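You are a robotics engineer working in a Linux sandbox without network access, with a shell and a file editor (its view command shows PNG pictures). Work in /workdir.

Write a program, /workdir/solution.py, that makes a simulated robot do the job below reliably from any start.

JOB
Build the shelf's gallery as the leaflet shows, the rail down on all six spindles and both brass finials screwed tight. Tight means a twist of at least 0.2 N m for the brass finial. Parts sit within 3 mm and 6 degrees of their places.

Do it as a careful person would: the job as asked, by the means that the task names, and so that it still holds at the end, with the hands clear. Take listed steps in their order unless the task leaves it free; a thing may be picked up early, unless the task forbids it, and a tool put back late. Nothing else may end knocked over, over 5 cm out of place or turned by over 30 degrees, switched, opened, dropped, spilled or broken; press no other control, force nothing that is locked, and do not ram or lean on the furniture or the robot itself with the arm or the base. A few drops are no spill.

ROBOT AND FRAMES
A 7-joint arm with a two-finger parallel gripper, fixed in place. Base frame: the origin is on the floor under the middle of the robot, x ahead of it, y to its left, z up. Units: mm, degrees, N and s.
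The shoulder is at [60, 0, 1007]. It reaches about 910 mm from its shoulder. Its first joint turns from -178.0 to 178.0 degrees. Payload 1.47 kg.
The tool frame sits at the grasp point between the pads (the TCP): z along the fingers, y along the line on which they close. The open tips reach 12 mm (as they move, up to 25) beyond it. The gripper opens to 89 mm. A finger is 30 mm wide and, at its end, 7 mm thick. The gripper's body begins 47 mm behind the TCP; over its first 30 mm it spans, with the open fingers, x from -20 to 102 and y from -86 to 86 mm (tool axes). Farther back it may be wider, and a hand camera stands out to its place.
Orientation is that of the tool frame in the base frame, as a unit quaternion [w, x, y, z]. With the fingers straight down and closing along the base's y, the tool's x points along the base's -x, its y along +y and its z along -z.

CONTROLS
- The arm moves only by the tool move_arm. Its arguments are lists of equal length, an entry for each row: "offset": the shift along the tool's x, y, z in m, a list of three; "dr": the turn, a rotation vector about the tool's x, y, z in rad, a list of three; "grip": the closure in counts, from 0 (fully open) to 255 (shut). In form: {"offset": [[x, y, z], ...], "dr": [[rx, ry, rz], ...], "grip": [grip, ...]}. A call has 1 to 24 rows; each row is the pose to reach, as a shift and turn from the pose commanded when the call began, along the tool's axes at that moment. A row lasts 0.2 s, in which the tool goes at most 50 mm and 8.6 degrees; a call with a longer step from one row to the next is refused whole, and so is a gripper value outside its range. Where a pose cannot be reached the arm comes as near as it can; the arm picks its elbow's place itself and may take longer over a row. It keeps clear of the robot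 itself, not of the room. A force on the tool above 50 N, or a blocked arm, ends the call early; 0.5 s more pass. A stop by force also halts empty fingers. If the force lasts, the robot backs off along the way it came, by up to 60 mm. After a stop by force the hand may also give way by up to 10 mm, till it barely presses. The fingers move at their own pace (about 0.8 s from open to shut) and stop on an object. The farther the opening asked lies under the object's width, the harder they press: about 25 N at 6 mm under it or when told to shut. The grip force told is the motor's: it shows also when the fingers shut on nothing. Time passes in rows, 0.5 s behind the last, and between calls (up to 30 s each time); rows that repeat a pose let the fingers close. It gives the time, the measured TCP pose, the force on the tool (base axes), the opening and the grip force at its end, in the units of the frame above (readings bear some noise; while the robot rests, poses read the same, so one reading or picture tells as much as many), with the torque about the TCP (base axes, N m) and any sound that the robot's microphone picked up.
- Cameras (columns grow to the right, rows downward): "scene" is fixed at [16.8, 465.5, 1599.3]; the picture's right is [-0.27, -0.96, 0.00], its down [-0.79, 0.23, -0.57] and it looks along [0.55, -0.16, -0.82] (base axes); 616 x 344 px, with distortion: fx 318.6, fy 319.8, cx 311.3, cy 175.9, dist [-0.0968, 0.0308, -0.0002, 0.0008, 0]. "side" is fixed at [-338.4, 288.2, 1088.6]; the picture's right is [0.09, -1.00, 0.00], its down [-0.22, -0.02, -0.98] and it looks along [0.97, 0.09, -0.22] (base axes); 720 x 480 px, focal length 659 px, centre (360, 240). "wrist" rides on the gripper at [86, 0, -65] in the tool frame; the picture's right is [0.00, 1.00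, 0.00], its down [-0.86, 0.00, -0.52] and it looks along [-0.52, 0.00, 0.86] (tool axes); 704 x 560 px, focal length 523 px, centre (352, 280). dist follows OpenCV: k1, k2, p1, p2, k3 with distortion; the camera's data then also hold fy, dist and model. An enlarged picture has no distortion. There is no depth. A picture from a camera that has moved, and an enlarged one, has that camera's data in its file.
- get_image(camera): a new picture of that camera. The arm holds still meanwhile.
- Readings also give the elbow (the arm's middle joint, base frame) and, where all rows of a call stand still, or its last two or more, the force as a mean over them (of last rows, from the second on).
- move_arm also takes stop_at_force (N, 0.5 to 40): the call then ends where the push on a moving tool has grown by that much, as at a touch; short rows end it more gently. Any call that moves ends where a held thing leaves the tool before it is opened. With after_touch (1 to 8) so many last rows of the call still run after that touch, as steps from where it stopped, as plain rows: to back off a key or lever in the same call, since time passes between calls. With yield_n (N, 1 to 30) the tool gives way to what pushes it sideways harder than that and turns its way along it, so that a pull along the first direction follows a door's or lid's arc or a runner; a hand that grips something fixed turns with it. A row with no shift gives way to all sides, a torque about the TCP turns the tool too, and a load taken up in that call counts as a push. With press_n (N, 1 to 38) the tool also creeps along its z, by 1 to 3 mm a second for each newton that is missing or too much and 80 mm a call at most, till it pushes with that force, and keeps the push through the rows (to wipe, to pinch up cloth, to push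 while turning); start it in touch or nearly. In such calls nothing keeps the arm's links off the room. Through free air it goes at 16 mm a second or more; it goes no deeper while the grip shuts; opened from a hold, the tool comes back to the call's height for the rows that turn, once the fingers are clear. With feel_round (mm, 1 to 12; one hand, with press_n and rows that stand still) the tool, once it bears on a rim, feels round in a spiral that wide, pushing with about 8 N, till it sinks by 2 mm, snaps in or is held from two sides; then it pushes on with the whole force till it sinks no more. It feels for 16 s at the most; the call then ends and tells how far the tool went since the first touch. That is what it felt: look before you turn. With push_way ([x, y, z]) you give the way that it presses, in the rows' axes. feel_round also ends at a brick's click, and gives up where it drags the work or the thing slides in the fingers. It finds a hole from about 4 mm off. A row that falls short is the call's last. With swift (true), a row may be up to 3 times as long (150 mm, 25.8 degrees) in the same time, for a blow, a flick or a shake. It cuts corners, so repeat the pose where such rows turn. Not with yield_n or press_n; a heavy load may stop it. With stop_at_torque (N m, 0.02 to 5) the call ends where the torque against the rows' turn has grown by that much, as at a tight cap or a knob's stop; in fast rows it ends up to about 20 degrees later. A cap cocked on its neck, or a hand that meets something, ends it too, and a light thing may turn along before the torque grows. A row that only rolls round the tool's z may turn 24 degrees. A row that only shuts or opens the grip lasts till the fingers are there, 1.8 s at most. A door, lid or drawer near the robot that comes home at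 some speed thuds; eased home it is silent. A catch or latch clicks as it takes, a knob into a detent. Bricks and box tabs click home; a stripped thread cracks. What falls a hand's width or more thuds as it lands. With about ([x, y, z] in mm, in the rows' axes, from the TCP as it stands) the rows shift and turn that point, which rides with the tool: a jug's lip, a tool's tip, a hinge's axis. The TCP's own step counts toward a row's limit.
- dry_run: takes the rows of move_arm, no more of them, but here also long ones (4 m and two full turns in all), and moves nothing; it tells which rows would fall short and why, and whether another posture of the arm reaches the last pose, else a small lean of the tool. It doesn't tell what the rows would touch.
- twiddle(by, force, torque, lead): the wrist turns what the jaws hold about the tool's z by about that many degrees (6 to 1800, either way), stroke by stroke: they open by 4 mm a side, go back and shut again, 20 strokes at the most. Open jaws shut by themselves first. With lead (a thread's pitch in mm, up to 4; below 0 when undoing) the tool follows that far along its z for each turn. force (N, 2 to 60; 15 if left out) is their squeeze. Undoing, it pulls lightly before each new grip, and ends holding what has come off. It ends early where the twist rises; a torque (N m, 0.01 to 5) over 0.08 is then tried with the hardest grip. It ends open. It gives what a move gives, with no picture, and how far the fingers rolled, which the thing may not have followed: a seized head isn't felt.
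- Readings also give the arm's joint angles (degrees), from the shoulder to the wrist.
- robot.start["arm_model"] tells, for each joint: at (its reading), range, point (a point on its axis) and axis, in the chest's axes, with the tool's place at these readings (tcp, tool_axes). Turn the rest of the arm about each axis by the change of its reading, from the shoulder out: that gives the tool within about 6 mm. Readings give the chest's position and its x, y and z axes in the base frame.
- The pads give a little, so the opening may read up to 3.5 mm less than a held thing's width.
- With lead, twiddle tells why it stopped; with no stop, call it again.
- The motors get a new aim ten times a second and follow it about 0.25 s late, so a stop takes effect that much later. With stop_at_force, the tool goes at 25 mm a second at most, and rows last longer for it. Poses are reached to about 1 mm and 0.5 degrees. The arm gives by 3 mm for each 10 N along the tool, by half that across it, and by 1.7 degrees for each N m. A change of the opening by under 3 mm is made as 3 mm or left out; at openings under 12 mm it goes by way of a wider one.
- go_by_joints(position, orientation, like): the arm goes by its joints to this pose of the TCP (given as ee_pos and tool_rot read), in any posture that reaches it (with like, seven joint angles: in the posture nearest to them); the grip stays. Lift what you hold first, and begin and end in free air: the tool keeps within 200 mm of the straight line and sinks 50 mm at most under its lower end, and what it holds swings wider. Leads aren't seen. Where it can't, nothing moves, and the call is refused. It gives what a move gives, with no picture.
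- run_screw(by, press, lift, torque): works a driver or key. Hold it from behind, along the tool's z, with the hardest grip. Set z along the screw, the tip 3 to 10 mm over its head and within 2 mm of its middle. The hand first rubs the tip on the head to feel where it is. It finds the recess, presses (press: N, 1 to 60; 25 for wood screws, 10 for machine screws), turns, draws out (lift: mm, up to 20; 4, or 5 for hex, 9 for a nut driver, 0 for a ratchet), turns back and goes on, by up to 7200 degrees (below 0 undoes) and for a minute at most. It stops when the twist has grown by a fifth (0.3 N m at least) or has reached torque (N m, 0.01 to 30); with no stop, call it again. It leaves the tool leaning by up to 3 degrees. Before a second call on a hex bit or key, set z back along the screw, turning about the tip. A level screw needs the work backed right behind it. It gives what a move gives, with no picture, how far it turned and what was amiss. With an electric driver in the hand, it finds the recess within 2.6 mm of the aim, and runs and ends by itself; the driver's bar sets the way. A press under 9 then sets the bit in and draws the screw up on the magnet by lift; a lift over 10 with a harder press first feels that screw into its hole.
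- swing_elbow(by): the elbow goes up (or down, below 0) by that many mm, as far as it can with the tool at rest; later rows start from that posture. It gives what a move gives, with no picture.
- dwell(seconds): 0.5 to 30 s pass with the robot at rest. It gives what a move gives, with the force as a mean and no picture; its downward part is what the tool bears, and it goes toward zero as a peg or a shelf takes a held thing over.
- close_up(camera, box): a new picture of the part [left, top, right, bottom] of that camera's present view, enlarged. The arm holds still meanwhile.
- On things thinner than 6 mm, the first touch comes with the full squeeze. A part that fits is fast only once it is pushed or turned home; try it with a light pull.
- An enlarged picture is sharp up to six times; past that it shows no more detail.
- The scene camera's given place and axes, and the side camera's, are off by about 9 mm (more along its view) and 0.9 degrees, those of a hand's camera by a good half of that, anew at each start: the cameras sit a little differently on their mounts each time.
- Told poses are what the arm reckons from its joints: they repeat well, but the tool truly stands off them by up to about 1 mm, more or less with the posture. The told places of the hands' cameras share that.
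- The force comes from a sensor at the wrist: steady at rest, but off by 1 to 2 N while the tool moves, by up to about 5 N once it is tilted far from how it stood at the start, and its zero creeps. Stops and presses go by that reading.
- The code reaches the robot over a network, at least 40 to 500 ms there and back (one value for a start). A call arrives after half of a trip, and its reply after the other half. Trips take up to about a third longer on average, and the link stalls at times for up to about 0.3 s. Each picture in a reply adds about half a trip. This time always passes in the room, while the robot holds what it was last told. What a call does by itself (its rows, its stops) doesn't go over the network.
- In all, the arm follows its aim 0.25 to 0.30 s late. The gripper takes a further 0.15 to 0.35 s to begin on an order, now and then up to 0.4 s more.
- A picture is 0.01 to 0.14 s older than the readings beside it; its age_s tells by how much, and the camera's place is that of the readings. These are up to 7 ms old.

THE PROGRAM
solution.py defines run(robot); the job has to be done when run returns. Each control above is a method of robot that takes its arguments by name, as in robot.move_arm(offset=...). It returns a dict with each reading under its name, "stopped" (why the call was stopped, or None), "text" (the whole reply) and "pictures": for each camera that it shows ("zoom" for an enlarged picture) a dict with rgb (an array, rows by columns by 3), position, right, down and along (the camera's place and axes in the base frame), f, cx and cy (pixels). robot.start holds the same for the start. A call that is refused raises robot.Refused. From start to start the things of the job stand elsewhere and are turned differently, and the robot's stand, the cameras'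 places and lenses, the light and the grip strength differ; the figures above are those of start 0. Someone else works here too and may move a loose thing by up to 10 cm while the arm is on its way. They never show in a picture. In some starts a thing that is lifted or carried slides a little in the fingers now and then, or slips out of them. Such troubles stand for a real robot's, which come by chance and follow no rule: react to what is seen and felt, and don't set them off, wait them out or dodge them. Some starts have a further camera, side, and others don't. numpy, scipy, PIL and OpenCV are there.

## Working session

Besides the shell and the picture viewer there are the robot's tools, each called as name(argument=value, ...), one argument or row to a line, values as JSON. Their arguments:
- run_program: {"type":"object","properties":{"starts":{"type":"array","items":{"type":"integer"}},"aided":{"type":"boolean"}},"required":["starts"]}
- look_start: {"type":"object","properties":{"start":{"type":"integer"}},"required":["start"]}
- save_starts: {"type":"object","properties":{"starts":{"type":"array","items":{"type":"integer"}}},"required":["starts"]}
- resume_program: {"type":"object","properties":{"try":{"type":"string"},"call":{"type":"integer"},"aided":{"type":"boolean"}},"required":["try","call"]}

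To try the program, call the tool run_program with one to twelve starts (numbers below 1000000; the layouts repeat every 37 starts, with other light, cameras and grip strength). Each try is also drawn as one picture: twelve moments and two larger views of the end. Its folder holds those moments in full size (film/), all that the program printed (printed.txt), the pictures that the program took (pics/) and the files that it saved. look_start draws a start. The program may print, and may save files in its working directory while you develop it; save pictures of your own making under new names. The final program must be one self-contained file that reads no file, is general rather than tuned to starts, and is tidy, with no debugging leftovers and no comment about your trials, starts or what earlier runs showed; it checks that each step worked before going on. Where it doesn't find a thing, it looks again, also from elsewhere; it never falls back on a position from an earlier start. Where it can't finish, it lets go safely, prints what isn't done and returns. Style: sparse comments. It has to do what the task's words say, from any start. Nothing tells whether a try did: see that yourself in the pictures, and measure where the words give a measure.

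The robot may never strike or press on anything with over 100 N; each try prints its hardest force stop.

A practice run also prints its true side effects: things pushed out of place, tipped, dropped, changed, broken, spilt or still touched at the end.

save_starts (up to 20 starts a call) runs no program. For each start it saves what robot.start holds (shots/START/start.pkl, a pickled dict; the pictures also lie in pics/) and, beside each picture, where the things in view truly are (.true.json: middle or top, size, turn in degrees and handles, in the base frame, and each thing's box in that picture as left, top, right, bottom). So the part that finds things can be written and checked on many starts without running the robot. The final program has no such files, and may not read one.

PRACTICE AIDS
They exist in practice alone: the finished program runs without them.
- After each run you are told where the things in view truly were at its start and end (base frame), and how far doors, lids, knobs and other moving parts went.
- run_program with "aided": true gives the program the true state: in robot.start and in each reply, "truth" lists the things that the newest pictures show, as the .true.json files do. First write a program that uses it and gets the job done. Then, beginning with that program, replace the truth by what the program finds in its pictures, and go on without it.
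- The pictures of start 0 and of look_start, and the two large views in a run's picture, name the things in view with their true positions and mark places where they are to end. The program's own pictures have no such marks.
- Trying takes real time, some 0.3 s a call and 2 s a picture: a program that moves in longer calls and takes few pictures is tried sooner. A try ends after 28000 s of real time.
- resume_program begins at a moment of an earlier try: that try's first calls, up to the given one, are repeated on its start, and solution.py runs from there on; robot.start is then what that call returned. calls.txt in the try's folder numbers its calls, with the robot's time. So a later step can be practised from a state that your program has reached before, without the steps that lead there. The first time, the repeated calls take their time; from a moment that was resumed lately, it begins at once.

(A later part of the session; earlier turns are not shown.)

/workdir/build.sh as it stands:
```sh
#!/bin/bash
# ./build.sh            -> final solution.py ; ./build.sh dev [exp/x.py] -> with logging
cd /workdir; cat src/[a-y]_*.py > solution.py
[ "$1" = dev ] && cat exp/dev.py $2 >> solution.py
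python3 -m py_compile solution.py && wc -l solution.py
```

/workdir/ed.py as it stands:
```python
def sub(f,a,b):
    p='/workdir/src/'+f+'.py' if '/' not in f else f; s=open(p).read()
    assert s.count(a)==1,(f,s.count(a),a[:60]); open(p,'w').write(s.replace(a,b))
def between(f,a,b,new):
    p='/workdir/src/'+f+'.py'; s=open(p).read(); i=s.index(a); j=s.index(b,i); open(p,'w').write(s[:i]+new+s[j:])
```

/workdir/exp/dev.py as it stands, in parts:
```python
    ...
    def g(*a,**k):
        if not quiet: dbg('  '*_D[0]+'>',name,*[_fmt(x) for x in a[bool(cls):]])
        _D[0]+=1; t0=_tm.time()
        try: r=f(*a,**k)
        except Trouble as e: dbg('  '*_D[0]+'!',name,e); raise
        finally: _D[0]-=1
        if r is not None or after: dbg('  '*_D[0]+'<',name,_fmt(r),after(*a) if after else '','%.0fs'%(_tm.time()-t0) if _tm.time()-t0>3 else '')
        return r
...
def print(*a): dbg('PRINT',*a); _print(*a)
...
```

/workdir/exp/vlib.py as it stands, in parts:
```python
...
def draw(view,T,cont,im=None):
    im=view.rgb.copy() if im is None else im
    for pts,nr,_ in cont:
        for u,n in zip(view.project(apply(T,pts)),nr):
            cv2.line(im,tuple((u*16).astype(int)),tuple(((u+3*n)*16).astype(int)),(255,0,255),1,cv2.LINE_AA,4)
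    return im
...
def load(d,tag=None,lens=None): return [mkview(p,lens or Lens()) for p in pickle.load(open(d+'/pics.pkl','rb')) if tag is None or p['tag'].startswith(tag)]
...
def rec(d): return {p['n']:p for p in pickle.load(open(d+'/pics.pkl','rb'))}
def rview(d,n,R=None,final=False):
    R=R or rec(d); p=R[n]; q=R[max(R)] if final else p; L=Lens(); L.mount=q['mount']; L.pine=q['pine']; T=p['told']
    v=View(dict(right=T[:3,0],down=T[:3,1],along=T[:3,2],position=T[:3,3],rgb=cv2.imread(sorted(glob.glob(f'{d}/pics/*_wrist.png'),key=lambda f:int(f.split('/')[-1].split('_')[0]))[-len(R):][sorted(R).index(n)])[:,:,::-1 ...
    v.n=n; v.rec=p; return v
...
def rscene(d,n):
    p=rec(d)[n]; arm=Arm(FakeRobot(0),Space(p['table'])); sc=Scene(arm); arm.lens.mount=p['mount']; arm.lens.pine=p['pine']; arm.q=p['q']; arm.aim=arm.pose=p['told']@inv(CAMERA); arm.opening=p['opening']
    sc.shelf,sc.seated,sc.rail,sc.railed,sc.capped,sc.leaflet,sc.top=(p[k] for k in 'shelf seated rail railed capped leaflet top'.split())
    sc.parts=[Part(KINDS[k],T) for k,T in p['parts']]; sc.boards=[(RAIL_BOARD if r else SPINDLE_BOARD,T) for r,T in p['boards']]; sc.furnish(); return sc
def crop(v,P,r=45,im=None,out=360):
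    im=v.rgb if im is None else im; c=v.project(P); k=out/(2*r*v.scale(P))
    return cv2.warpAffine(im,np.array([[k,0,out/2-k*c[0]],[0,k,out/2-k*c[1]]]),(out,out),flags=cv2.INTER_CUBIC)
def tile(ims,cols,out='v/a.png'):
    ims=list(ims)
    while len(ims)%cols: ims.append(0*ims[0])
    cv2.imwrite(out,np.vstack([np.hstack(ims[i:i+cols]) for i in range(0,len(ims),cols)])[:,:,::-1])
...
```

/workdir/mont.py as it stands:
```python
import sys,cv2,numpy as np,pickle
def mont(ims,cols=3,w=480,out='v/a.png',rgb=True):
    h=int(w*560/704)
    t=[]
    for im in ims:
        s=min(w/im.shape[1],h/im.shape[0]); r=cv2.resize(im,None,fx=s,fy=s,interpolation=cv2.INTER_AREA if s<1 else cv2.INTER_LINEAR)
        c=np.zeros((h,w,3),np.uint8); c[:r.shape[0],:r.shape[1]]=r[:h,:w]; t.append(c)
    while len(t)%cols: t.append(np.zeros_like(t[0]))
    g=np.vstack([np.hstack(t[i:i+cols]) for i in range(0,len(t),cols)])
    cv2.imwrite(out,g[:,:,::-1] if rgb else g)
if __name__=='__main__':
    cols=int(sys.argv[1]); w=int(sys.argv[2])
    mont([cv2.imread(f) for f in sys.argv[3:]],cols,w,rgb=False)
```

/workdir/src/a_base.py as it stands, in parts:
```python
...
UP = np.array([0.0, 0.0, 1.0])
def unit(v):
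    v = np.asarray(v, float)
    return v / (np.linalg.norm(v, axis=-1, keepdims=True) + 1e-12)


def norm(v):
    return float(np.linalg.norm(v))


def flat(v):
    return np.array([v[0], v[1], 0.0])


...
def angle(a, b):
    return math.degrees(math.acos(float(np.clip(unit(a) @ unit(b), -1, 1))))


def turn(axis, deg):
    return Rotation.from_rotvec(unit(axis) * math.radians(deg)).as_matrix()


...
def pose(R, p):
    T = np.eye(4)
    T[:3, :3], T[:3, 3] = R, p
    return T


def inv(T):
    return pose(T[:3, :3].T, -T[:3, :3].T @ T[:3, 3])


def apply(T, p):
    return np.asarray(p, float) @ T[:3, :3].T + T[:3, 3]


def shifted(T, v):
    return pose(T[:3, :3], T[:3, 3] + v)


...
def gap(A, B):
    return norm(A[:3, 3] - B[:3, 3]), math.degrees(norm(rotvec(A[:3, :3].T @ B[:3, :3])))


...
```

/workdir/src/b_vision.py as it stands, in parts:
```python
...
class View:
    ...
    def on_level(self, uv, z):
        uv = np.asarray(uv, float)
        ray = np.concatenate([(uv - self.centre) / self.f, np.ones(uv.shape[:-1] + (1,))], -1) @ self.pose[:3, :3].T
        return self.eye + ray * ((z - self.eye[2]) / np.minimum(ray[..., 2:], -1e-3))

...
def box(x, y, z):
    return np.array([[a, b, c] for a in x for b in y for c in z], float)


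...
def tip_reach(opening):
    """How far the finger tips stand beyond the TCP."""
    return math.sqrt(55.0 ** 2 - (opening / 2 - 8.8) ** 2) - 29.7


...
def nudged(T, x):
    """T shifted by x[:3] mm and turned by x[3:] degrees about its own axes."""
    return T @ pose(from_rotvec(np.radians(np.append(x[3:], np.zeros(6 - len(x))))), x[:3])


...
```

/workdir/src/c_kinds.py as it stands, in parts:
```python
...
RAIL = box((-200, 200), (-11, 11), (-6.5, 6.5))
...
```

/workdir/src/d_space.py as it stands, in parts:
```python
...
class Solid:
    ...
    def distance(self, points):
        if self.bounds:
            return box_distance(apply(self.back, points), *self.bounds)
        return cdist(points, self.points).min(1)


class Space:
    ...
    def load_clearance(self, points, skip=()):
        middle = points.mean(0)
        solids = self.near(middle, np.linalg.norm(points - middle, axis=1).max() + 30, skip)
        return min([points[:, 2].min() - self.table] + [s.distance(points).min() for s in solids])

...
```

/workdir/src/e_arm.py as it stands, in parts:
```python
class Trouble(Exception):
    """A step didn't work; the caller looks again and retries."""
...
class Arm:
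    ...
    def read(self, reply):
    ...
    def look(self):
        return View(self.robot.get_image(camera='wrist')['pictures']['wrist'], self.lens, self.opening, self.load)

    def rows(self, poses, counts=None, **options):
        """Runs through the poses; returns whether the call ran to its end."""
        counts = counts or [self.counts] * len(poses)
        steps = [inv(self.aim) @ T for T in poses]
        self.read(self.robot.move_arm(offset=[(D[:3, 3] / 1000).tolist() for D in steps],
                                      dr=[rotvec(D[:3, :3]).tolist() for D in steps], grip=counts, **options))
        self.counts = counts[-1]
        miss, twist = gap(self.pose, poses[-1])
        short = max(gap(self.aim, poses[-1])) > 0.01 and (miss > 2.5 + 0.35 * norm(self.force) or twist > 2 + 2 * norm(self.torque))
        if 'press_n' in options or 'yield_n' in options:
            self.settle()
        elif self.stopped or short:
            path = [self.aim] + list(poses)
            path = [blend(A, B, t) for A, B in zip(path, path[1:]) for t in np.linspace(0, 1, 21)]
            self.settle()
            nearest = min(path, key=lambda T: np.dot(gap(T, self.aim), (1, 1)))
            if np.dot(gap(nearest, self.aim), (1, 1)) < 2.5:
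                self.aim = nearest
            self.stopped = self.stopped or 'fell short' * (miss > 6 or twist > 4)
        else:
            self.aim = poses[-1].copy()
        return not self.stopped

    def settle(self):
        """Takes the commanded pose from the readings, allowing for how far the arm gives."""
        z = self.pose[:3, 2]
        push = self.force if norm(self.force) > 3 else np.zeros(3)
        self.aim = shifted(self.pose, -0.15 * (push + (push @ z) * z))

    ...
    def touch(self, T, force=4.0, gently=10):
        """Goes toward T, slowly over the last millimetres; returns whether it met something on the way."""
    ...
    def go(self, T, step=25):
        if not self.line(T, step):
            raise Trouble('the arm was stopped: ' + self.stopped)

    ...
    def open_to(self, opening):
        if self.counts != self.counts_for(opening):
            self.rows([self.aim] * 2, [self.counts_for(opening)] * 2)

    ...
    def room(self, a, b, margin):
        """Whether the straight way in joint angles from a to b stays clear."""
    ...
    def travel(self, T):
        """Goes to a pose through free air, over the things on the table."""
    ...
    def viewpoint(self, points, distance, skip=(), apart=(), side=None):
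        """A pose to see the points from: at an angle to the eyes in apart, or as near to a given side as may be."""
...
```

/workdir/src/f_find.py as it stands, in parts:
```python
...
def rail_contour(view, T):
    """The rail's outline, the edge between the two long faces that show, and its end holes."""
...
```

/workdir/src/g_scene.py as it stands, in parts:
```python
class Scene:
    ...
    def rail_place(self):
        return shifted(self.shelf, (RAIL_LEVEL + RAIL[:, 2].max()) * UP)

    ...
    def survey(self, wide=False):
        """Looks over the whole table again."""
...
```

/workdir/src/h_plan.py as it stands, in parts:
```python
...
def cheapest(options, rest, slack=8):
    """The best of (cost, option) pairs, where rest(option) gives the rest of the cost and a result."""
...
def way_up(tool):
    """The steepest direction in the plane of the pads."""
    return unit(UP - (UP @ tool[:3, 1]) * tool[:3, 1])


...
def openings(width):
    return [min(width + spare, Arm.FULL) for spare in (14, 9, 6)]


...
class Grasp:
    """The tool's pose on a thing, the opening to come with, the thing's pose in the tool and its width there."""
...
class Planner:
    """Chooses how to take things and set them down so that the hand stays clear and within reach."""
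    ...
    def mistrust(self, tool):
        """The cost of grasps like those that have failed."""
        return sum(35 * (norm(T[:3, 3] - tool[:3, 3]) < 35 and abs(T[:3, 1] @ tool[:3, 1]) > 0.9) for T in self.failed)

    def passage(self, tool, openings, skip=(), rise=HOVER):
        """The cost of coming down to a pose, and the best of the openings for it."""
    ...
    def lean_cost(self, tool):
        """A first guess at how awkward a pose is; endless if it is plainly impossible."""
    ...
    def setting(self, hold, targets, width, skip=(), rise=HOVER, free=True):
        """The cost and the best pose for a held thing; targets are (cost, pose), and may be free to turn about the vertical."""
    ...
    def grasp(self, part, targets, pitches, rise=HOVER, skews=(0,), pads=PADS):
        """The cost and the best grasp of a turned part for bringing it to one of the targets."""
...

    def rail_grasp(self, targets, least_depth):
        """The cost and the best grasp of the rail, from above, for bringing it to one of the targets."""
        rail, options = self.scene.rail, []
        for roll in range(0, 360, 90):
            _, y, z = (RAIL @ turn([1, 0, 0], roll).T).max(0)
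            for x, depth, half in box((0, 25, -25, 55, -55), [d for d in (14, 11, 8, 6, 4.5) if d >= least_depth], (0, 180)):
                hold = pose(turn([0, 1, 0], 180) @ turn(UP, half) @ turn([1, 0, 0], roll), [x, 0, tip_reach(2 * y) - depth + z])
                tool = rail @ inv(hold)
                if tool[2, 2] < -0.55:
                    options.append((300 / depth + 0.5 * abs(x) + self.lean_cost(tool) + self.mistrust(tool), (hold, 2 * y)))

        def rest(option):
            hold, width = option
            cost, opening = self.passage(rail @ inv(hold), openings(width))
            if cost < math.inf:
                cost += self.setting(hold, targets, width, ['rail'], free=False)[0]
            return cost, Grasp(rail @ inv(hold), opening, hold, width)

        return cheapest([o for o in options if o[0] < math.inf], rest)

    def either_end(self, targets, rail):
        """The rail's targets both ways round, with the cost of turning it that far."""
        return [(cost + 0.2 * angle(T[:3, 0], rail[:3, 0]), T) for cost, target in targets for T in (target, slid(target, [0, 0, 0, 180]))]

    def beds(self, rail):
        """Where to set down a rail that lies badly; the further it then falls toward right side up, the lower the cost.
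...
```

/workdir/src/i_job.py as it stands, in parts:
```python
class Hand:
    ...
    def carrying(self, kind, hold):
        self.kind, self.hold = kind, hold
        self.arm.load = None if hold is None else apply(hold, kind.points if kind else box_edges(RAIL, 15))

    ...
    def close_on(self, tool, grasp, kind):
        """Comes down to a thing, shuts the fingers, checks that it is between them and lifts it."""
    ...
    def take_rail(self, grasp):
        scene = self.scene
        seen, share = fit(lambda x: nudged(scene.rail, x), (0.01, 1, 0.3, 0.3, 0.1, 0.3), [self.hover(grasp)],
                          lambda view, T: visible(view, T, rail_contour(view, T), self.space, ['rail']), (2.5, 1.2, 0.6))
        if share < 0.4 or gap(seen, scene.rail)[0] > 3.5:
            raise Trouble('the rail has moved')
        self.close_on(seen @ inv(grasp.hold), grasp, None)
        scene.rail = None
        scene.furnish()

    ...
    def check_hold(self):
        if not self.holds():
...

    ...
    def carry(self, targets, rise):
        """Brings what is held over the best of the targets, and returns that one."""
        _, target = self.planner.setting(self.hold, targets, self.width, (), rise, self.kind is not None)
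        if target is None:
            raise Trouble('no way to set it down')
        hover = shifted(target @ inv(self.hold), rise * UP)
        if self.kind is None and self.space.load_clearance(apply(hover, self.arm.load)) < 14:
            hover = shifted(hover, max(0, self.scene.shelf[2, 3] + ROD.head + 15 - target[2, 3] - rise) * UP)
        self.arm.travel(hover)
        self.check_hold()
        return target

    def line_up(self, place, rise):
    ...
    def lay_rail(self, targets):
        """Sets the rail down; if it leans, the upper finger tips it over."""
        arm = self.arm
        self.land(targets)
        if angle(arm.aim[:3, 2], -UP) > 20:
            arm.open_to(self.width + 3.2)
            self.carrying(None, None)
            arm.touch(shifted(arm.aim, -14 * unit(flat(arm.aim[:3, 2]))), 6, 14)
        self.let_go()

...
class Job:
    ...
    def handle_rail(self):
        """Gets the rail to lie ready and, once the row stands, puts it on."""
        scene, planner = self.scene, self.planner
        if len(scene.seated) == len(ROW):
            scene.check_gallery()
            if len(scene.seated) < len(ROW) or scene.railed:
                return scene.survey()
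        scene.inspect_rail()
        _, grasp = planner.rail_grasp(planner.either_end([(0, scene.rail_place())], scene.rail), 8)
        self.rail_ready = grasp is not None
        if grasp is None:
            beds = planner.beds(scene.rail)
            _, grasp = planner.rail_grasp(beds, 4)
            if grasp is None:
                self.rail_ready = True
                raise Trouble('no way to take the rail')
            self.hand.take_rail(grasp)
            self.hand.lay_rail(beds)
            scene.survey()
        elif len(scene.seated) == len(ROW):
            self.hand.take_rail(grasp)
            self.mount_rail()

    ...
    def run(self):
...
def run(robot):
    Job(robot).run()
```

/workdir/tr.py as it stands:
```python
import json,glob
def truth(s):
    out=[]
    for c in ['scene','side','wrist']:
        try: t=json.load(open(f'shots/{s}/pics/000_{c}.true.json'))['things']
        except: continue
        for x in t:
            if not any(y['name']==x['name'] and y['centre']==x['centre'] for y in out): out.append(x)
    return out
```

```bash
cd /workdir && grep -v "^#" runs/039_start36/log.txt | cut -c1-160; cat > /tmp/v.py <<'E'
exec(open('exp/vlib.py').read())
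fs=sorted(glob.glob('runs/039_start36/pics/*_wrist.png'))[-10:]
tile([cv2.imread(f)[200:520,190:510,::-1] for f in fs],5)
E
python3 /tmp/v.py
```

```text
lean 60.001950863859356
landed 104 ([469.0, 434.0, 775.0], [400.0, 22.0, 13.0]) [444.1 382.7 783.6] [-0.3  0.9  0.1] 22.1
open 106 ([472.0, 433.0, 775.0], [400.0, 22.0, 13.0]) [444.2 382.6 783.6] [-0.4  0.9  0. ] 25.3
back 108 ([470.0, 434.0, 775.0], [400.0, 22.0, 13.0]) [440.2 383.2 783.8] [-0.5  0.8  0.1] 25.3
back 110 ([473.0, 433.0, 775.0], [400.0, 22.0, 13.0]) [437.2 383.6 783.6] [-0.3  0.1  1.5] 25.5
back 112 ([471.0, 433.0, 775.0], [400.0, 22.0, 13.0]) [433.9 384.7 784.1] [0.4 0.8 0.6] 25.5
back 114 ([469.0, 433.0, 775.0], [400.0, 22.0, 13.0]) [430.5 384.6 784.1] [0.6 0.4 1.2] 26.0
open 116 ([466.0, 434.0, 774.0], [400.0, 22.0, 13.0]) [430.3 384.8 783.7] [-0.1  0.7 -0.2] 28.8
out 118 ([466.0, 433.0, 773.0], [400.0, 22.0, 13.0]) [425.1 385.7 786.4] [-0.7  1.1 -0.4] 28.8
out 120 ([465.0, 434.0, 773.0], [400.0, 22.0, 13.0]) [419.9 387.3 790.1] [-0.4  0.8  0. ] 28.8
out 122 ([465.0, 434.0, 773.0], [400.0, 22.0, 13.0]) [414.6 388.  792.7] [-0.3  1.1 -0.2] 28.8
END calls 122 pics 10 real 16 cpu 0
```

View /workdir/v/a.png

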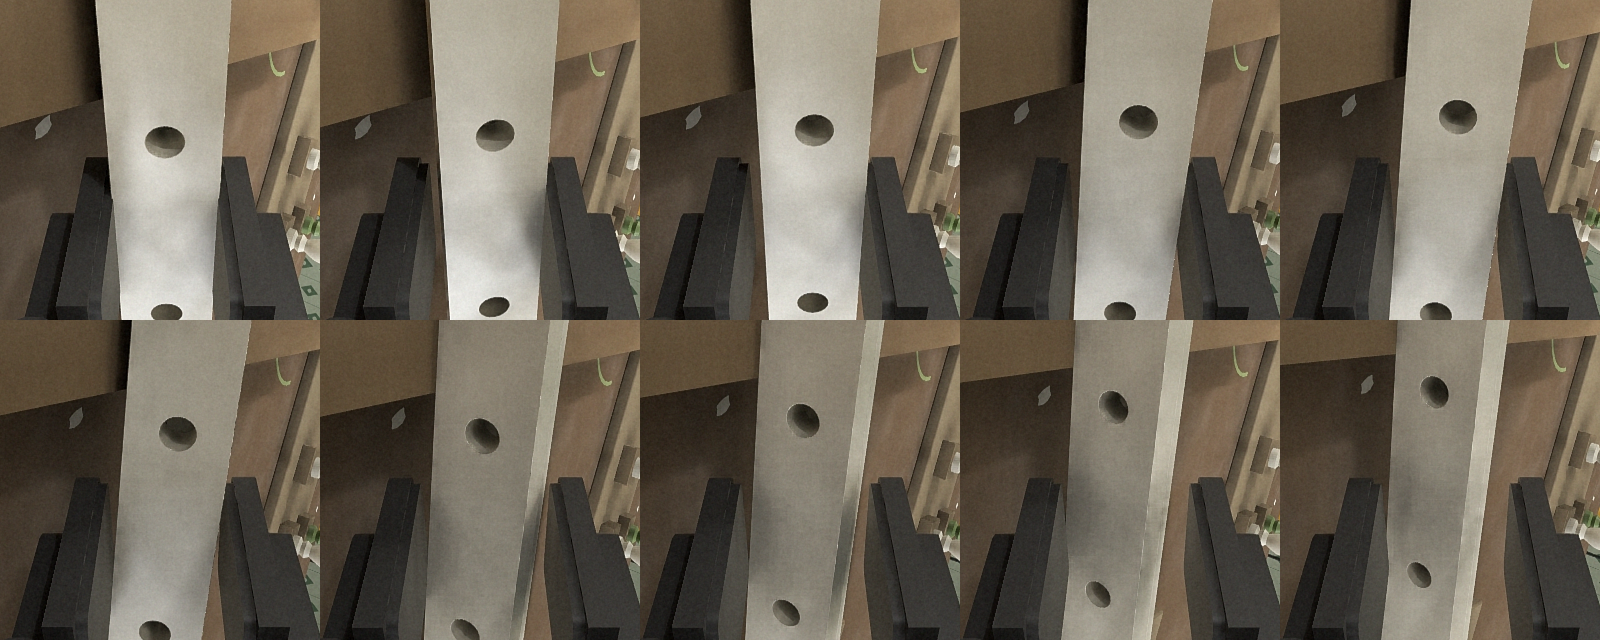

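```bash
cd /workdir && cat ed.py | head -20; cat > /tmp/e.py <<'E'
from ed import *
sub('i_job','''            arm.open_to(self.width + 3.2)
            self.carrying(None, None)
            arm.touch(shifted(arm.aim, -14 * unit(flat(arm.aim[:3, 2]))), 6, 14)
''','''            ridge = apply(arm.aim @ self.hold, RAIL[:4] * [0, 1, 1])[:, 2].max()
            arm.open_to(self.width + 3.2)
            self.carrying(None, None)
            tip = apply(arm.aim, box([0], (-arm.opening / 2, arm.opening / 2), [tip_reach(arm.opening)]))[:, 2].max()
            back = way_up(arm.aim)
            arm.go(shifted(arm.aim, max(0, ridge - 2.8 - tip) / back[2] * back), 3)
            arm.touch(shifted(arm.aim, 11 * unit(flat(back))), 6, 11)
''')
sub('i_job','''"""Sets the rail down; if it leans, the upper finger tips it over."""''','''"""Sets the rail down; if it leans, the upper fingertip tips it over from just under its ridge."""''')
sub('i_job','''        self.arm.travel(hover)
        self.check_hold()
        return target
''','''        self.planner.failed.append(hover)
        self.arm.travel(hover)
        self.check_hold()
        self.planner.failed.pop()
        return target
''')
E
grep -n "failed" src/*.py | grep -v f_find; cat > /tmp/v.py <<'E'
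exec(open('exp/vlib.py').read())
d='runs/035_start49'; R=rec(d); ns=[n for n in sorted(R) if 28<n<46]; print(ns)
vs=[rview(d,n,R) for n in ns[-5:]]
T=R[45]['rail']; print([x for x in R[45]['truth'] if x['name']=='gallery rail'])
ims=[]
for v in vs:
    P=apply(T,[np.clip(apply(inv(T),v.on_level(v.centre,750))[0],-170,170),0,0])
    ims.append(crop(v,P,40,out=300))
for v in vs:
    P=apply(T,[np.clip(apply(inv(T),v.on_level(v.centre,750))[0],-170,170),0,0])
    ims.append(crop(v,P,40,draw(v,T,rail_contour(v,T)),out=300)); e=apply(inv(T),v.eye); print(np.degrees(np.arctan2(e[1],e[2])))
tile(ims,5)
E
python3 /tmp/v.py
```

```text
def sub(f,a,b):
    p='/workdir/src/'+f+'.py' if '/' not in f else f; s=open(p).read()
    assert s.count(a)==1,(f,s.count(a),a[:60]); open(p,'w').write(s.replace(a,b))
def between(f,a,b,new):
    p='/workdir/src/'+f+'.py'; s=open(p).read(); i=s.index(a); j=s.index(b,i); open(p,'w').write(s[:i]+new+s[j:])
src/h_plan.py:54:        self.failed = []
src/h_plan.py:57:        """The cost of grasps like those that have failed."""
src/h_plan.py:58:        return sum(35 * (norm(T[:3, 3] - tool[:3, 3]) < 35 and abs(T[:3, 1] @ tool[:3, 1]) > 0.9) for T in self.failed)
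src/i_job.py:32:        self.planner.failed.append(tool)
src/i_job.py:38:        self.planner.failed.pop()
[29, 31, 33, 35, 37, 39, 41, 45]
[{'name': 'gallery rail', 'centre': [378.0, 150.0, 751.0], 'size': [400.0, 22.0, 13.0], 'yaw': 136.0, 'tilt': 90, 'foot_top_z': [740.0, 762.0]}]
4.561443845131802
-58.93496084664965
-59.216440029737996
5.668792849344174
0.06609590451459305
```

View /workdir/v/a.png

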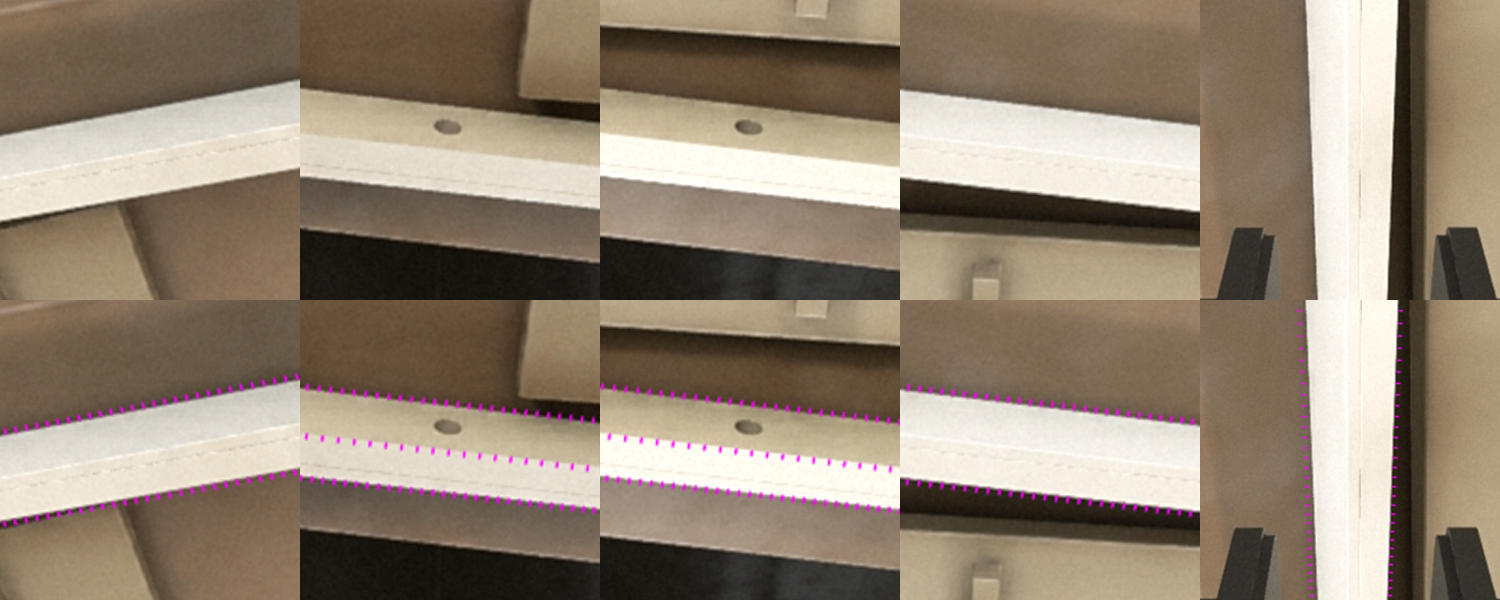

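```bash
cd /workdir && grep -h -A4 "rail_grasp ([0-9]" runs/03[0-5]*/log.txt runs/02[6-9]*/log.txt | grep "hover fit" | awk '{print $4}' | sort | uniq -c; cat >> /tmp/e.py <<'E'
sub('g_scene','''        ends = sorted((-130, 130), key=lambda x: norm(apply(self.rail, [x, 0, 0]) - self.arm.pose[:3, 3]))
        for x, sides in zip(ends, ((1, -1), (-1, 1))):
            for side in sides:
                points = apply(self.rail, box(x + np.linspace(-60, 60, 7), [0], [0]))
                self.arm.travel(self.arm.viewpoint(points, 260, ['rail'], side=UP + 0.7 * side * np.cross(UP, self.rail[:3, 0])))
                views.append(self.arm.look())
''','''        near = min((-130, 130), key=lambda x: norm(apply(self.rail, [x, 0, 0]) - self.arm.pose[:3, 3]))
        for x, side in ((near, 0.6), (near, -0.9), (0, 0), (-near, -0.6), (-near, 0.9)):
            points = apply(self.rail, box(x + np.linspace(-60, 60, 7), [0], [0]))
            self.arm.travel(self.arm.viewpoint(points, 260, ['rail'], side=UP + side * np.cross(UP, self.rail[:3, 0])))
            views.append(self.arm.look())
''')
sub('g_scene','Measures the rail from both sides at both ends,','Measures the rail from above and from both sides,')
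sub('h_plan','''options.append((cost + awry + self.lean_cost(T @ inv(hold)), T))''','''tool = T @ inv(hold)
                    options.append((cost + awry + self.lean_cost(tool) + self.mistrust(tool), T))''')
sub('h_plan','''"""The cost of grasps like those that have failed."""
        return sum(35 * (norm(T[:3, 3] - tool[:3, 3]) < 35 and''','''"""The cost of poses like those that have failed."""
        return sum(35 * (norm(flat(T[:3, 3] - tool[:3, 3])) < 35 and''')
sub('e_arm','''stages[height] = [a, b] if self.room(self.q, a, 12) and self.room(b, goal, 12) else []''','''stages[height] = [a, b] if self.room(self.q, a, 3) and self.room(b, goal, 3) else []''')
sub('d_space','''            least = min(least, self.load_clearance(apply(T, load), skip))
''','''            # A long thing may tilt in the fingers.
            least = min(least, self.load_clearance(apply(T, load), skip, 0.12 * np.abs(load[:, 0])))
''')
sub('d_space','''    def load_clearance(self, points, skip=()):''','''    def load_clearance(self, points, skip=(), slack=0):''')
sub('d_space','''max() + 30, skip)
        return min([points[:, 2].min() - self.table] + [s.distance(points).min() for s in solids])''','''max() + 50, skip)
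        return min((d - slack).min() for d in [points[:, 2] - self.table] + [s.distance(points) for s in solids])''')
E
python3 /tmp/e.py 2>&1 || PYTHONPATH=. python3 /tmp/e.py; cat > /tmp/t32.py <<'E'
exec(open('exp/vlib.py').read())
d='runs/035_start32'; R=rec(d); n=[k for k in sorted(R) if k>287][0]
sc=rscene(d,n); pl=Planner(sc); arm=sc.arm; rail=sc.rail
for name,s in sc.space.solids.items():
    if name!='rail':
        ds=[s.distance(apply(rail,box([x],(-11,11),(-6.5,6.5)))).min() for x in range(-200,201,40)]
        if min(ds)<40: print(name,np.round(ds))
for x in range(-180,181,30):
    row=[]
    for rel in (-45,-30,-15,0,15,30,45):
        best=0
        for depth in (4.5,6,8,11,14):
          for half in (0,180):
            Rr=turn([1,0,0],rel); _,y,z=(RAIL@Rr.T).max(0)
            hold=pose(turn([0,1,0],180)@turn(UP,half)@Rr,[0,0,tip_reach(2*y)-depth+z])@pose(np.eye(3),[-x,0,0])
            if pl.passage(rail@inv(hold),openings(2*y))[0]<math.inf: best=depth
        row.append((best,round(angle((rail@inv(hold))[:3,2],-UP))))
    print(x,row)
E
python3 /tmp/t32.py
```

```text
      1 0.50
      3 0.51
      1 0.97
      3 0.99
     45 1.00
shelf [114.  83.  63.  57.  50.  44.  37.  31.  25.  18.  12.]
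('seated', 2) [380. 340. 300. 261. 221. 182. 143. 105.  69.  40.  36.]
('board', 1, 0) [  7.   6.  12.  51.  90. 130. 169. 209. 248. 288. 328.]
('board', 1, 1) [ 36.  28.  42.  77. 115. 155. 194. 234. 273. 313. 353.]
('board', 2, 0) [147. 107.  67.  29.  12.  14.  15.  16.  17.  18.  19.]
('board', 2, 1) [189. 150. 110.  72.  36.  24.  52.  89. 128. 168. 207.]
('board', 2, 2) [399. 359. 319. 279. 240. 200. 160. 121.  83.  48.  29.]
-180 [(0, 172), (0, 173), (0, 158), (0, 143), (0, 128), (0, 113), (0, 98)]
-150 [(0, 172), (0, 173), (0, 158), (0, 143), (0, 128), (0, 113), (0, 98)]
-120 [(0, 172), (0, 173), (0, 158), (0, 143), (0, 128), (0, 113), (0, 98)]
-90 [(0, 172), (0, 173), (0, 158), (0, 143), (0, 128), (0, 113), (0, 98)]
-60 [(0, 172), (0, 173), (0, 158), (0, 143), (0, 128), (0, 113), (0, 98)]
-30 [(0, 172), (0, 173), (0, 158), (0, 143), (0, 128), (0, 113), (0, 98)]
0 [(0, 172), (0, 173), (0, 158), (0, 143), (0, 128), (0, 113), (0, 98)]
30 [(0, 172), (0, 173), (0, 158), (0, 143), (0, 128), (0, 113), (0, 98)]
60 [(0, 172), (0, 173), (0, 158), (0, 143), (0, 128), (0, 113), (0, 98)]
90 [(0, 172), (0, 173), (0, 158), (0, 143), (0, 128), (0, 113), (0, 98)]
120 [(0, 172), (0, 173), (0, 158), (0, 143), (0, 128), (0, 113), (0, 98)]
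150 [(0, 172), (0, 173), (0, 158), (0, 143), (0, 128), (0, 113), (0, 98)]
180 [(0, 172), (0, 173), (0, 158), (0, 143), (0, 128), (0, 113), (0, 98)]
```

```bash
cd /workdir && sed -i 's/rail=sc.rail$/rail=nudged(sc.rail,[0,0,0,180])/' /tmp/t32.py && python3 /tmp/t32.py | tail -13; cat > /tmp/v.py <<'E'
exec(open('exp/vlib.py').read())
d='runs/035_start32'; R=rec(d); ns=[n for n in sorted(R) if 280<n<292]; print(ns)
vs=[rview(d,n,R) for n in ns[:4]]
print([x for x in R[ns[0]]['truth'] if x['name']=='gallery rail'])
tile([v.rgb[::,::] for v in vs],2)
E
python3 /tmp/v.py
```

```text
-180 [(11, 8), (14, 7), (11, 22), (4.5, 37), (0, 52), (0, 67), (0, 82)]
-150 [(11, 8), (14, 7), (11, 22), (4.5, 37), (0, 52), (0, 67), (0, 82)]
-120 [(11, 8), (14, 7), (11, 22), (4.5, 37), (0, 52), (0, 67), (0, 82)]
-90 [(14, 8), (14, 7), (11, 22), (4.5, 37), (0, 52), (0, 67), (0, 82)]
-60 [(14, 8), (14, 7), (8, 22), (0, 37), (0, 52), (0, 67), (0, 82)]
-30 [(0, 8), (14, 7), (8, 22), (0, 37), (0, 52), (0, 67), (0, 82)]
0 [(14, 8), (14, 7), (8, 22), (0, 37), (0, 52), (0, 67), (0, 82)]
30 [(0, 8), (14, 7), (6, 22), (0, 37), (0, 52), (0, 67), (0, 82)]
60 [(0, 8), (14, 7), (0, 22), (0, 37), (0, 52), (0, 67), (0, 82)]
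90 [(0, 8), (14, 7), (8, 22), (0, 37), (0, 52), (0, 67), (0, 82)]
120 [(0, 8), (14, 7), (8, 22), (0, 37), (0, 52), (0, 67), (0, 82)]
150 [(0, 8), (14, 7), (0, 22), (0, 37), (0, 52), (0, 67), (0, 82)]
180 [(0, 8), (0, 7), (0, 22), (0, 37), (0, 52), (0, 67), (0, 82)]
[282, 284, 286, 288, 290]
[{'name': 'gallery rail', 'centre': [434.0, 133.0, 752.0], 'size': [400.0, 22.0, 13.0], 'yaw': -53.0, 'tilt': 37, 'foot_top_z': [740.0, 764.0]}]
```

View /workdir/v/a.png

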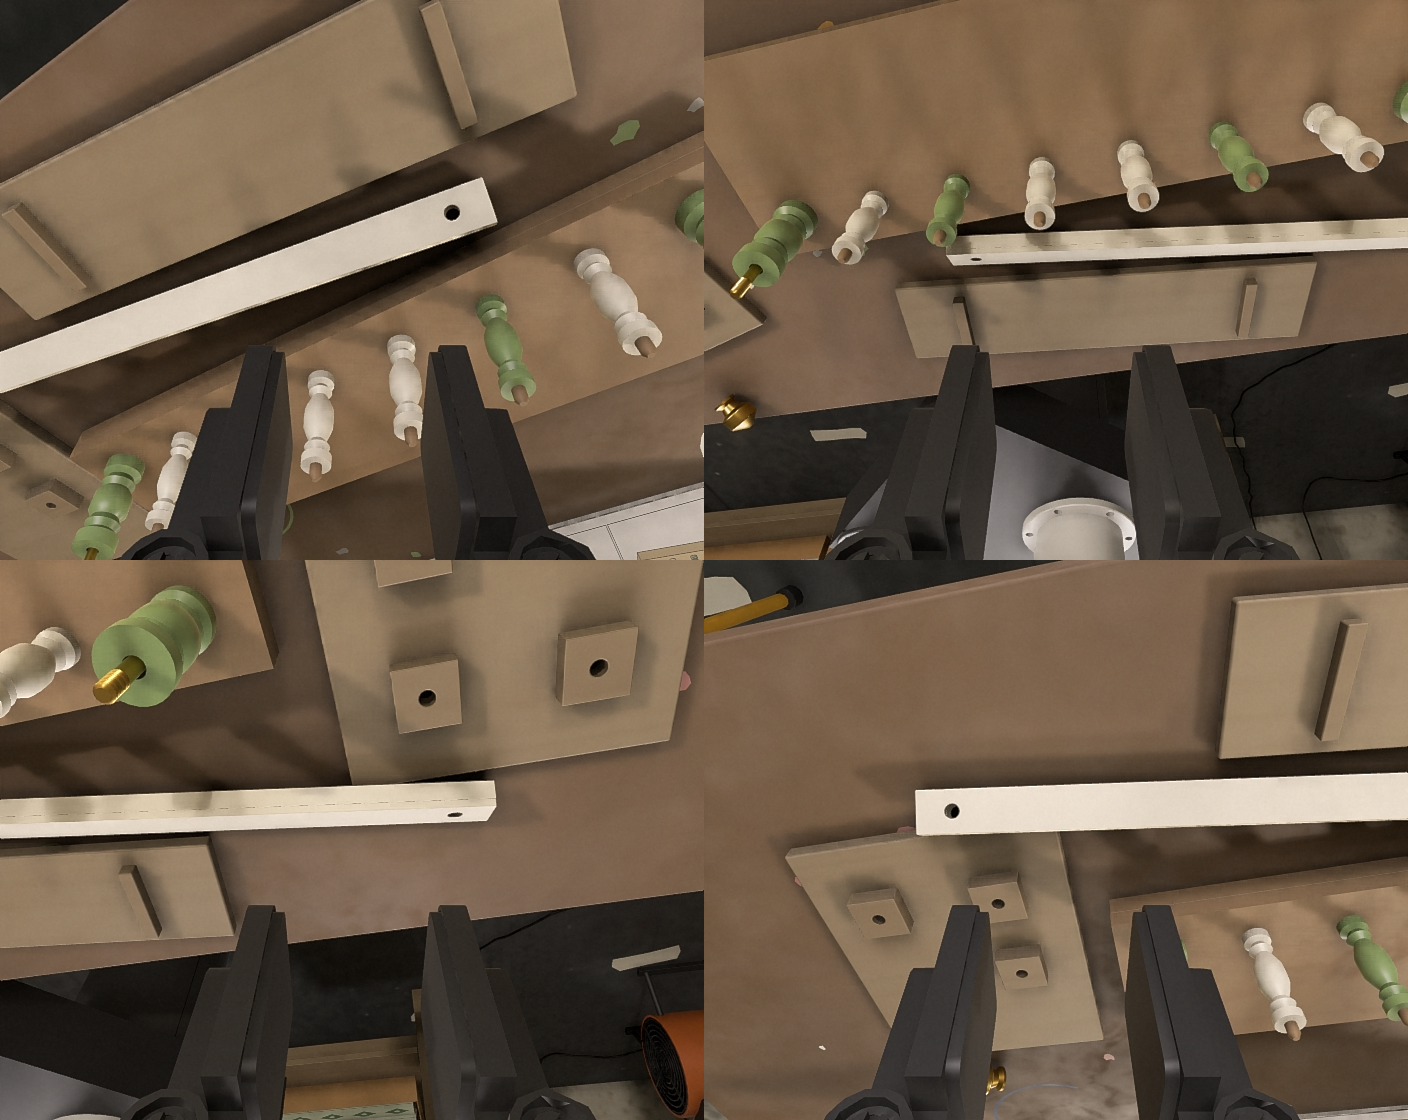

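```bash
cd /workdir && cat > /tmp/e.py <<'E'
from ed import *
between('h_plan','    def rail_grasp(','    def either_end(','''    def rail_grasp(self, targets, rough=False):
        """The cost and the best grasp of the rail for bringing it to one of the targets; a rough one may be far out, shallow or askew."""
        def held(roll, x, depth, half):
            R = turn([1, 0, 0], roll)
            _, y, z = (RAIL @ R.T).max(0)
            return pose(turn([0, 1, 0], 180) @ turn(UP, half) @ R, [x, 0, tip_reach(2 * y) - depth + z]), 2 * y

        rail, options = self.scene.rail, []
        offsets = (0, 25, -25, 55, -55) + (95, -95, 135, -135, 175, -175) * rough
        for roll, skew, half in box(range(0, 360, 90), (0,) + (15, -15, 30, -30, 44, -44) * rough, (0, 180)):
            for x, depth, _ in box(offsets, (14, 11, 8) + (6, 4.5) * rough, [0]):
                before, width = held(roll + skew, x, depth, half)
                tool = rail @ inv(before)
                if tool[2, 2] < -0.55:
                    cost = 300 / depth + 0.5 * abs(x) + 300 * (abs(x) > 55) + 250 * bool(skew) + abs(skew)
                    options.append((cost + self.lean_cost(tool) + self.mistrust(tool), (tool, width, held(roll, x, depth, half))))

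        def rest(option):
            tool, span, (hold, width) = option
            cost, opening = self.passage(tool, openings(span))
            if cost < math.inf:
                cost += self.setting(hold, targets, width, ['rail'], free=False)[0]
            return cost, Grasp(tool, opening, hold, span)

        return cheapest([o for o in options if o[0] < math.inf], rest)

''')
sub('i_job','''planner.rail_grasp(planner.either_end([(0, scene.rail_place())], scene.rail), 8)''','''planner.rail_grasp(planner.either_end([(0, scene.rail_place())], scene.rail))''')
sub('i_job','''planner.rail_grasp(beds, 4)''','''planner.rail_grasp(beds, rough=True)''')
sub('i_job','''        if share < 0.4 or gap(seen, scene.rail)[0] > 3.5:
            raise Trouble('the rail has moved')
        self.close_on(seen @ inv(grasp.hold), grasp, None)
''','''        if share < 0.4 or gap(seen, scene.rail)[0] > 3.5:
            raise Trouble('the rail has moved')
        self.close_on(seen @ inv(scene.rail) @ grasp.tool, grasp, None)
''')
sub('e_arm','''            self.settle()
            raise Trouble('the arm was stopped: ' + self.stopped)
        return True

    def leg''','''            reason = self.stopped or 'fell short'
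            self.read(self.robot.dwell(seconds=0.5))
            self.settle()
            raise Trouble('the arm was stopped: ' + reason)
        return True

    def leg''')
E
PYTHONPATH=. python3 /tmp/e.py; cat > /tmp/t32.py <<'E'
exec(open('exp/vlib.py').read())
for d,n0,flip in (('runs/035_start32',287,180),('runs/035_start36',44,0),('runs/035_start36',92,0),('runs/035_start36',232,0)):
    R=rec(d); n=[k for k in sorted(R) if k>n0][0]
    sc=rscene(d,n); pl=Planner(sc); arm=sc.arm; sc.rail=nudged(sc.rail,[0,0,0,flip])
    t=time.time(); beds=pl.beds(sc.rail); c,g=pl.rail_grasp(beds,True)
    print(d,n,len(beds),c,g.hold[:3,3],g.opening,g.width,angle(g.tool[:3,2],-UP),time.time()-t)
    c,T=pl.setting(g.hold,beds,g.width,['rail'],30,False); print('   ',c,T[:3,3],angle(T[:3,2],UP))
E
python3 /tmp/t32.py
```

```text
runs/035_start32 288 20 355.8718500210744 [ 0.    0.   17.76] 31.55255888325751 25.55255888325751 7.155572751396164 2.40372371673584
    35.96556920416735 [325.75 169.88 762.67] 0.00011459665254114654
runs/035_start36 45 152 306.03981486959765 [55.    0.   23.76] 36.00000000004084 22.000000000040846 0.39288639501073863 3.9693572521209717
    230.86570361638042 [447.57 375.33 774.41] 119.9999999998138
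runs/035_start36 93 84 306.482017662043 [55.    0.   17.76] 36.00000000004084 22.000000000040846 3.8980374684376917 2.5175158977508545
    244.89210040254636 [469.81 432.49 774.01] 119.99999999981381
runs/035_start36 233 28 158.54057370393244 [ 0.    0.   22.25] 27.000000000034568 13.000000000034566 0.01796243958566837 0.8819396495819092
    133.94902038969073 [368.27 295.57 768.36] 42.00000000008527
```

```bash
cd /workdir && PYTHONPATH=. python3 -c "
from ed import *
sub('i_job','arm.open_to(self.width + 3.2)','arm.open_to(arm.opening + 3.2)')" && cat > exp/x.py <<'E'
def main(job):
    job.scene.survey(); job.run()
E
python3 resume.py 035_start32 246 exp/x.py 254
```

```text
2249 solution.py
```

resume_program(
  try="035_start32",
  call=254,
  aided=true,
)

```text
start 32: the program ran to its end; ended at 1052 s after 130 calls; force stops 0; side effects: none; picture: runs/040_start32/film.png
truly, at the start (base frame, mm): pine shelf board middle [445.0, 284.0, 791.0], turned -44.0 degrees; white gallery spindle middle [97.0, 470.0, 787.0], turned -28.0 degrees; green gallery spindle middle [159.0, 436.0, 787.0], turned -28.0 degrees; white gallery spindle middle [126.0, 523.0, 787.0], turned -28.0 degrees; gallery post middle [230.0, 658.0, 768.0], turned 18.0 degrees; white gallery spindle middle [580.0, 36.0, 787.0], turned -45.0 degrees; green gallery spindle middle [629.0, -14.0, 787.0], turned -45.0 degrees; white gallery spindle middle [622.0, 78.0, 787.0], turned -45.0 degrees; gallery post middle [613.0, -98.0, 768.0], turned 95.0 degrees; gallery rail middle [415.0, 56.0, 761.0], turned -57.0 degrees; brass finial middle [62.0, 366.0, 752.0], turned 22.0 degrees; brass finial middle [751.0, 124.0, 752.0], turned 95.0 degrees; spindle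 board middle [154.0, 502.0, 749.0], turned -28.0 degrees; rail board middle [327.0, 172.0, 748.0], turned -51.0 degrees
truly, at the end (base frame, mm): pine shelf board middle [443.0, 282.0, 791.0], turned -44.0 degrees; white gallery spindle middle [325.0, 346.0, 790.0], turned -42.0 degrees; green gallery spindle middle [363.0, 310.0, 790.0], turned -59.0 degrees; white gallery spindle middle [400.0, 274.0, 790.0], turned -72.0 degrees; gallery post middle [287.0, 382.0, 790.0], turned 3.0 degrees; white gallery spindle middle [512.0, 167.0, 790.0], turned -28.0 degrees; green gallery spindle middle [475.0, 202.0, 790.0], turned -13.0 degrees; white gallery spindle middle [438.0, 238.0, 790.0], turned -29.0 degrees; gallery post middle [549.0, 131.0, 790.0], turned 116.0 degrees; gallery rail middle [419.0, 256.0, 825.0], turned -44.0 degrees; brass finial middle [287.0, 382.0, 847.0], turned -152.0 degrees; brass finial middle [550.0, 130.0, 847.0], turned -58.0 degrees; spindle board middle [154.0, 501.0, 749.0], turned -28.0 degrees; rail board middle [327.0, 172.0, 748.0], turned -51.0 degrees; shelf leaflet middle [669.0, 517.0, 873.0], turned -44.0 degrees
the gallery is built
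```

```bash
cd /workdir && ./build.sh dev
```

```text
2234 solution.py
```

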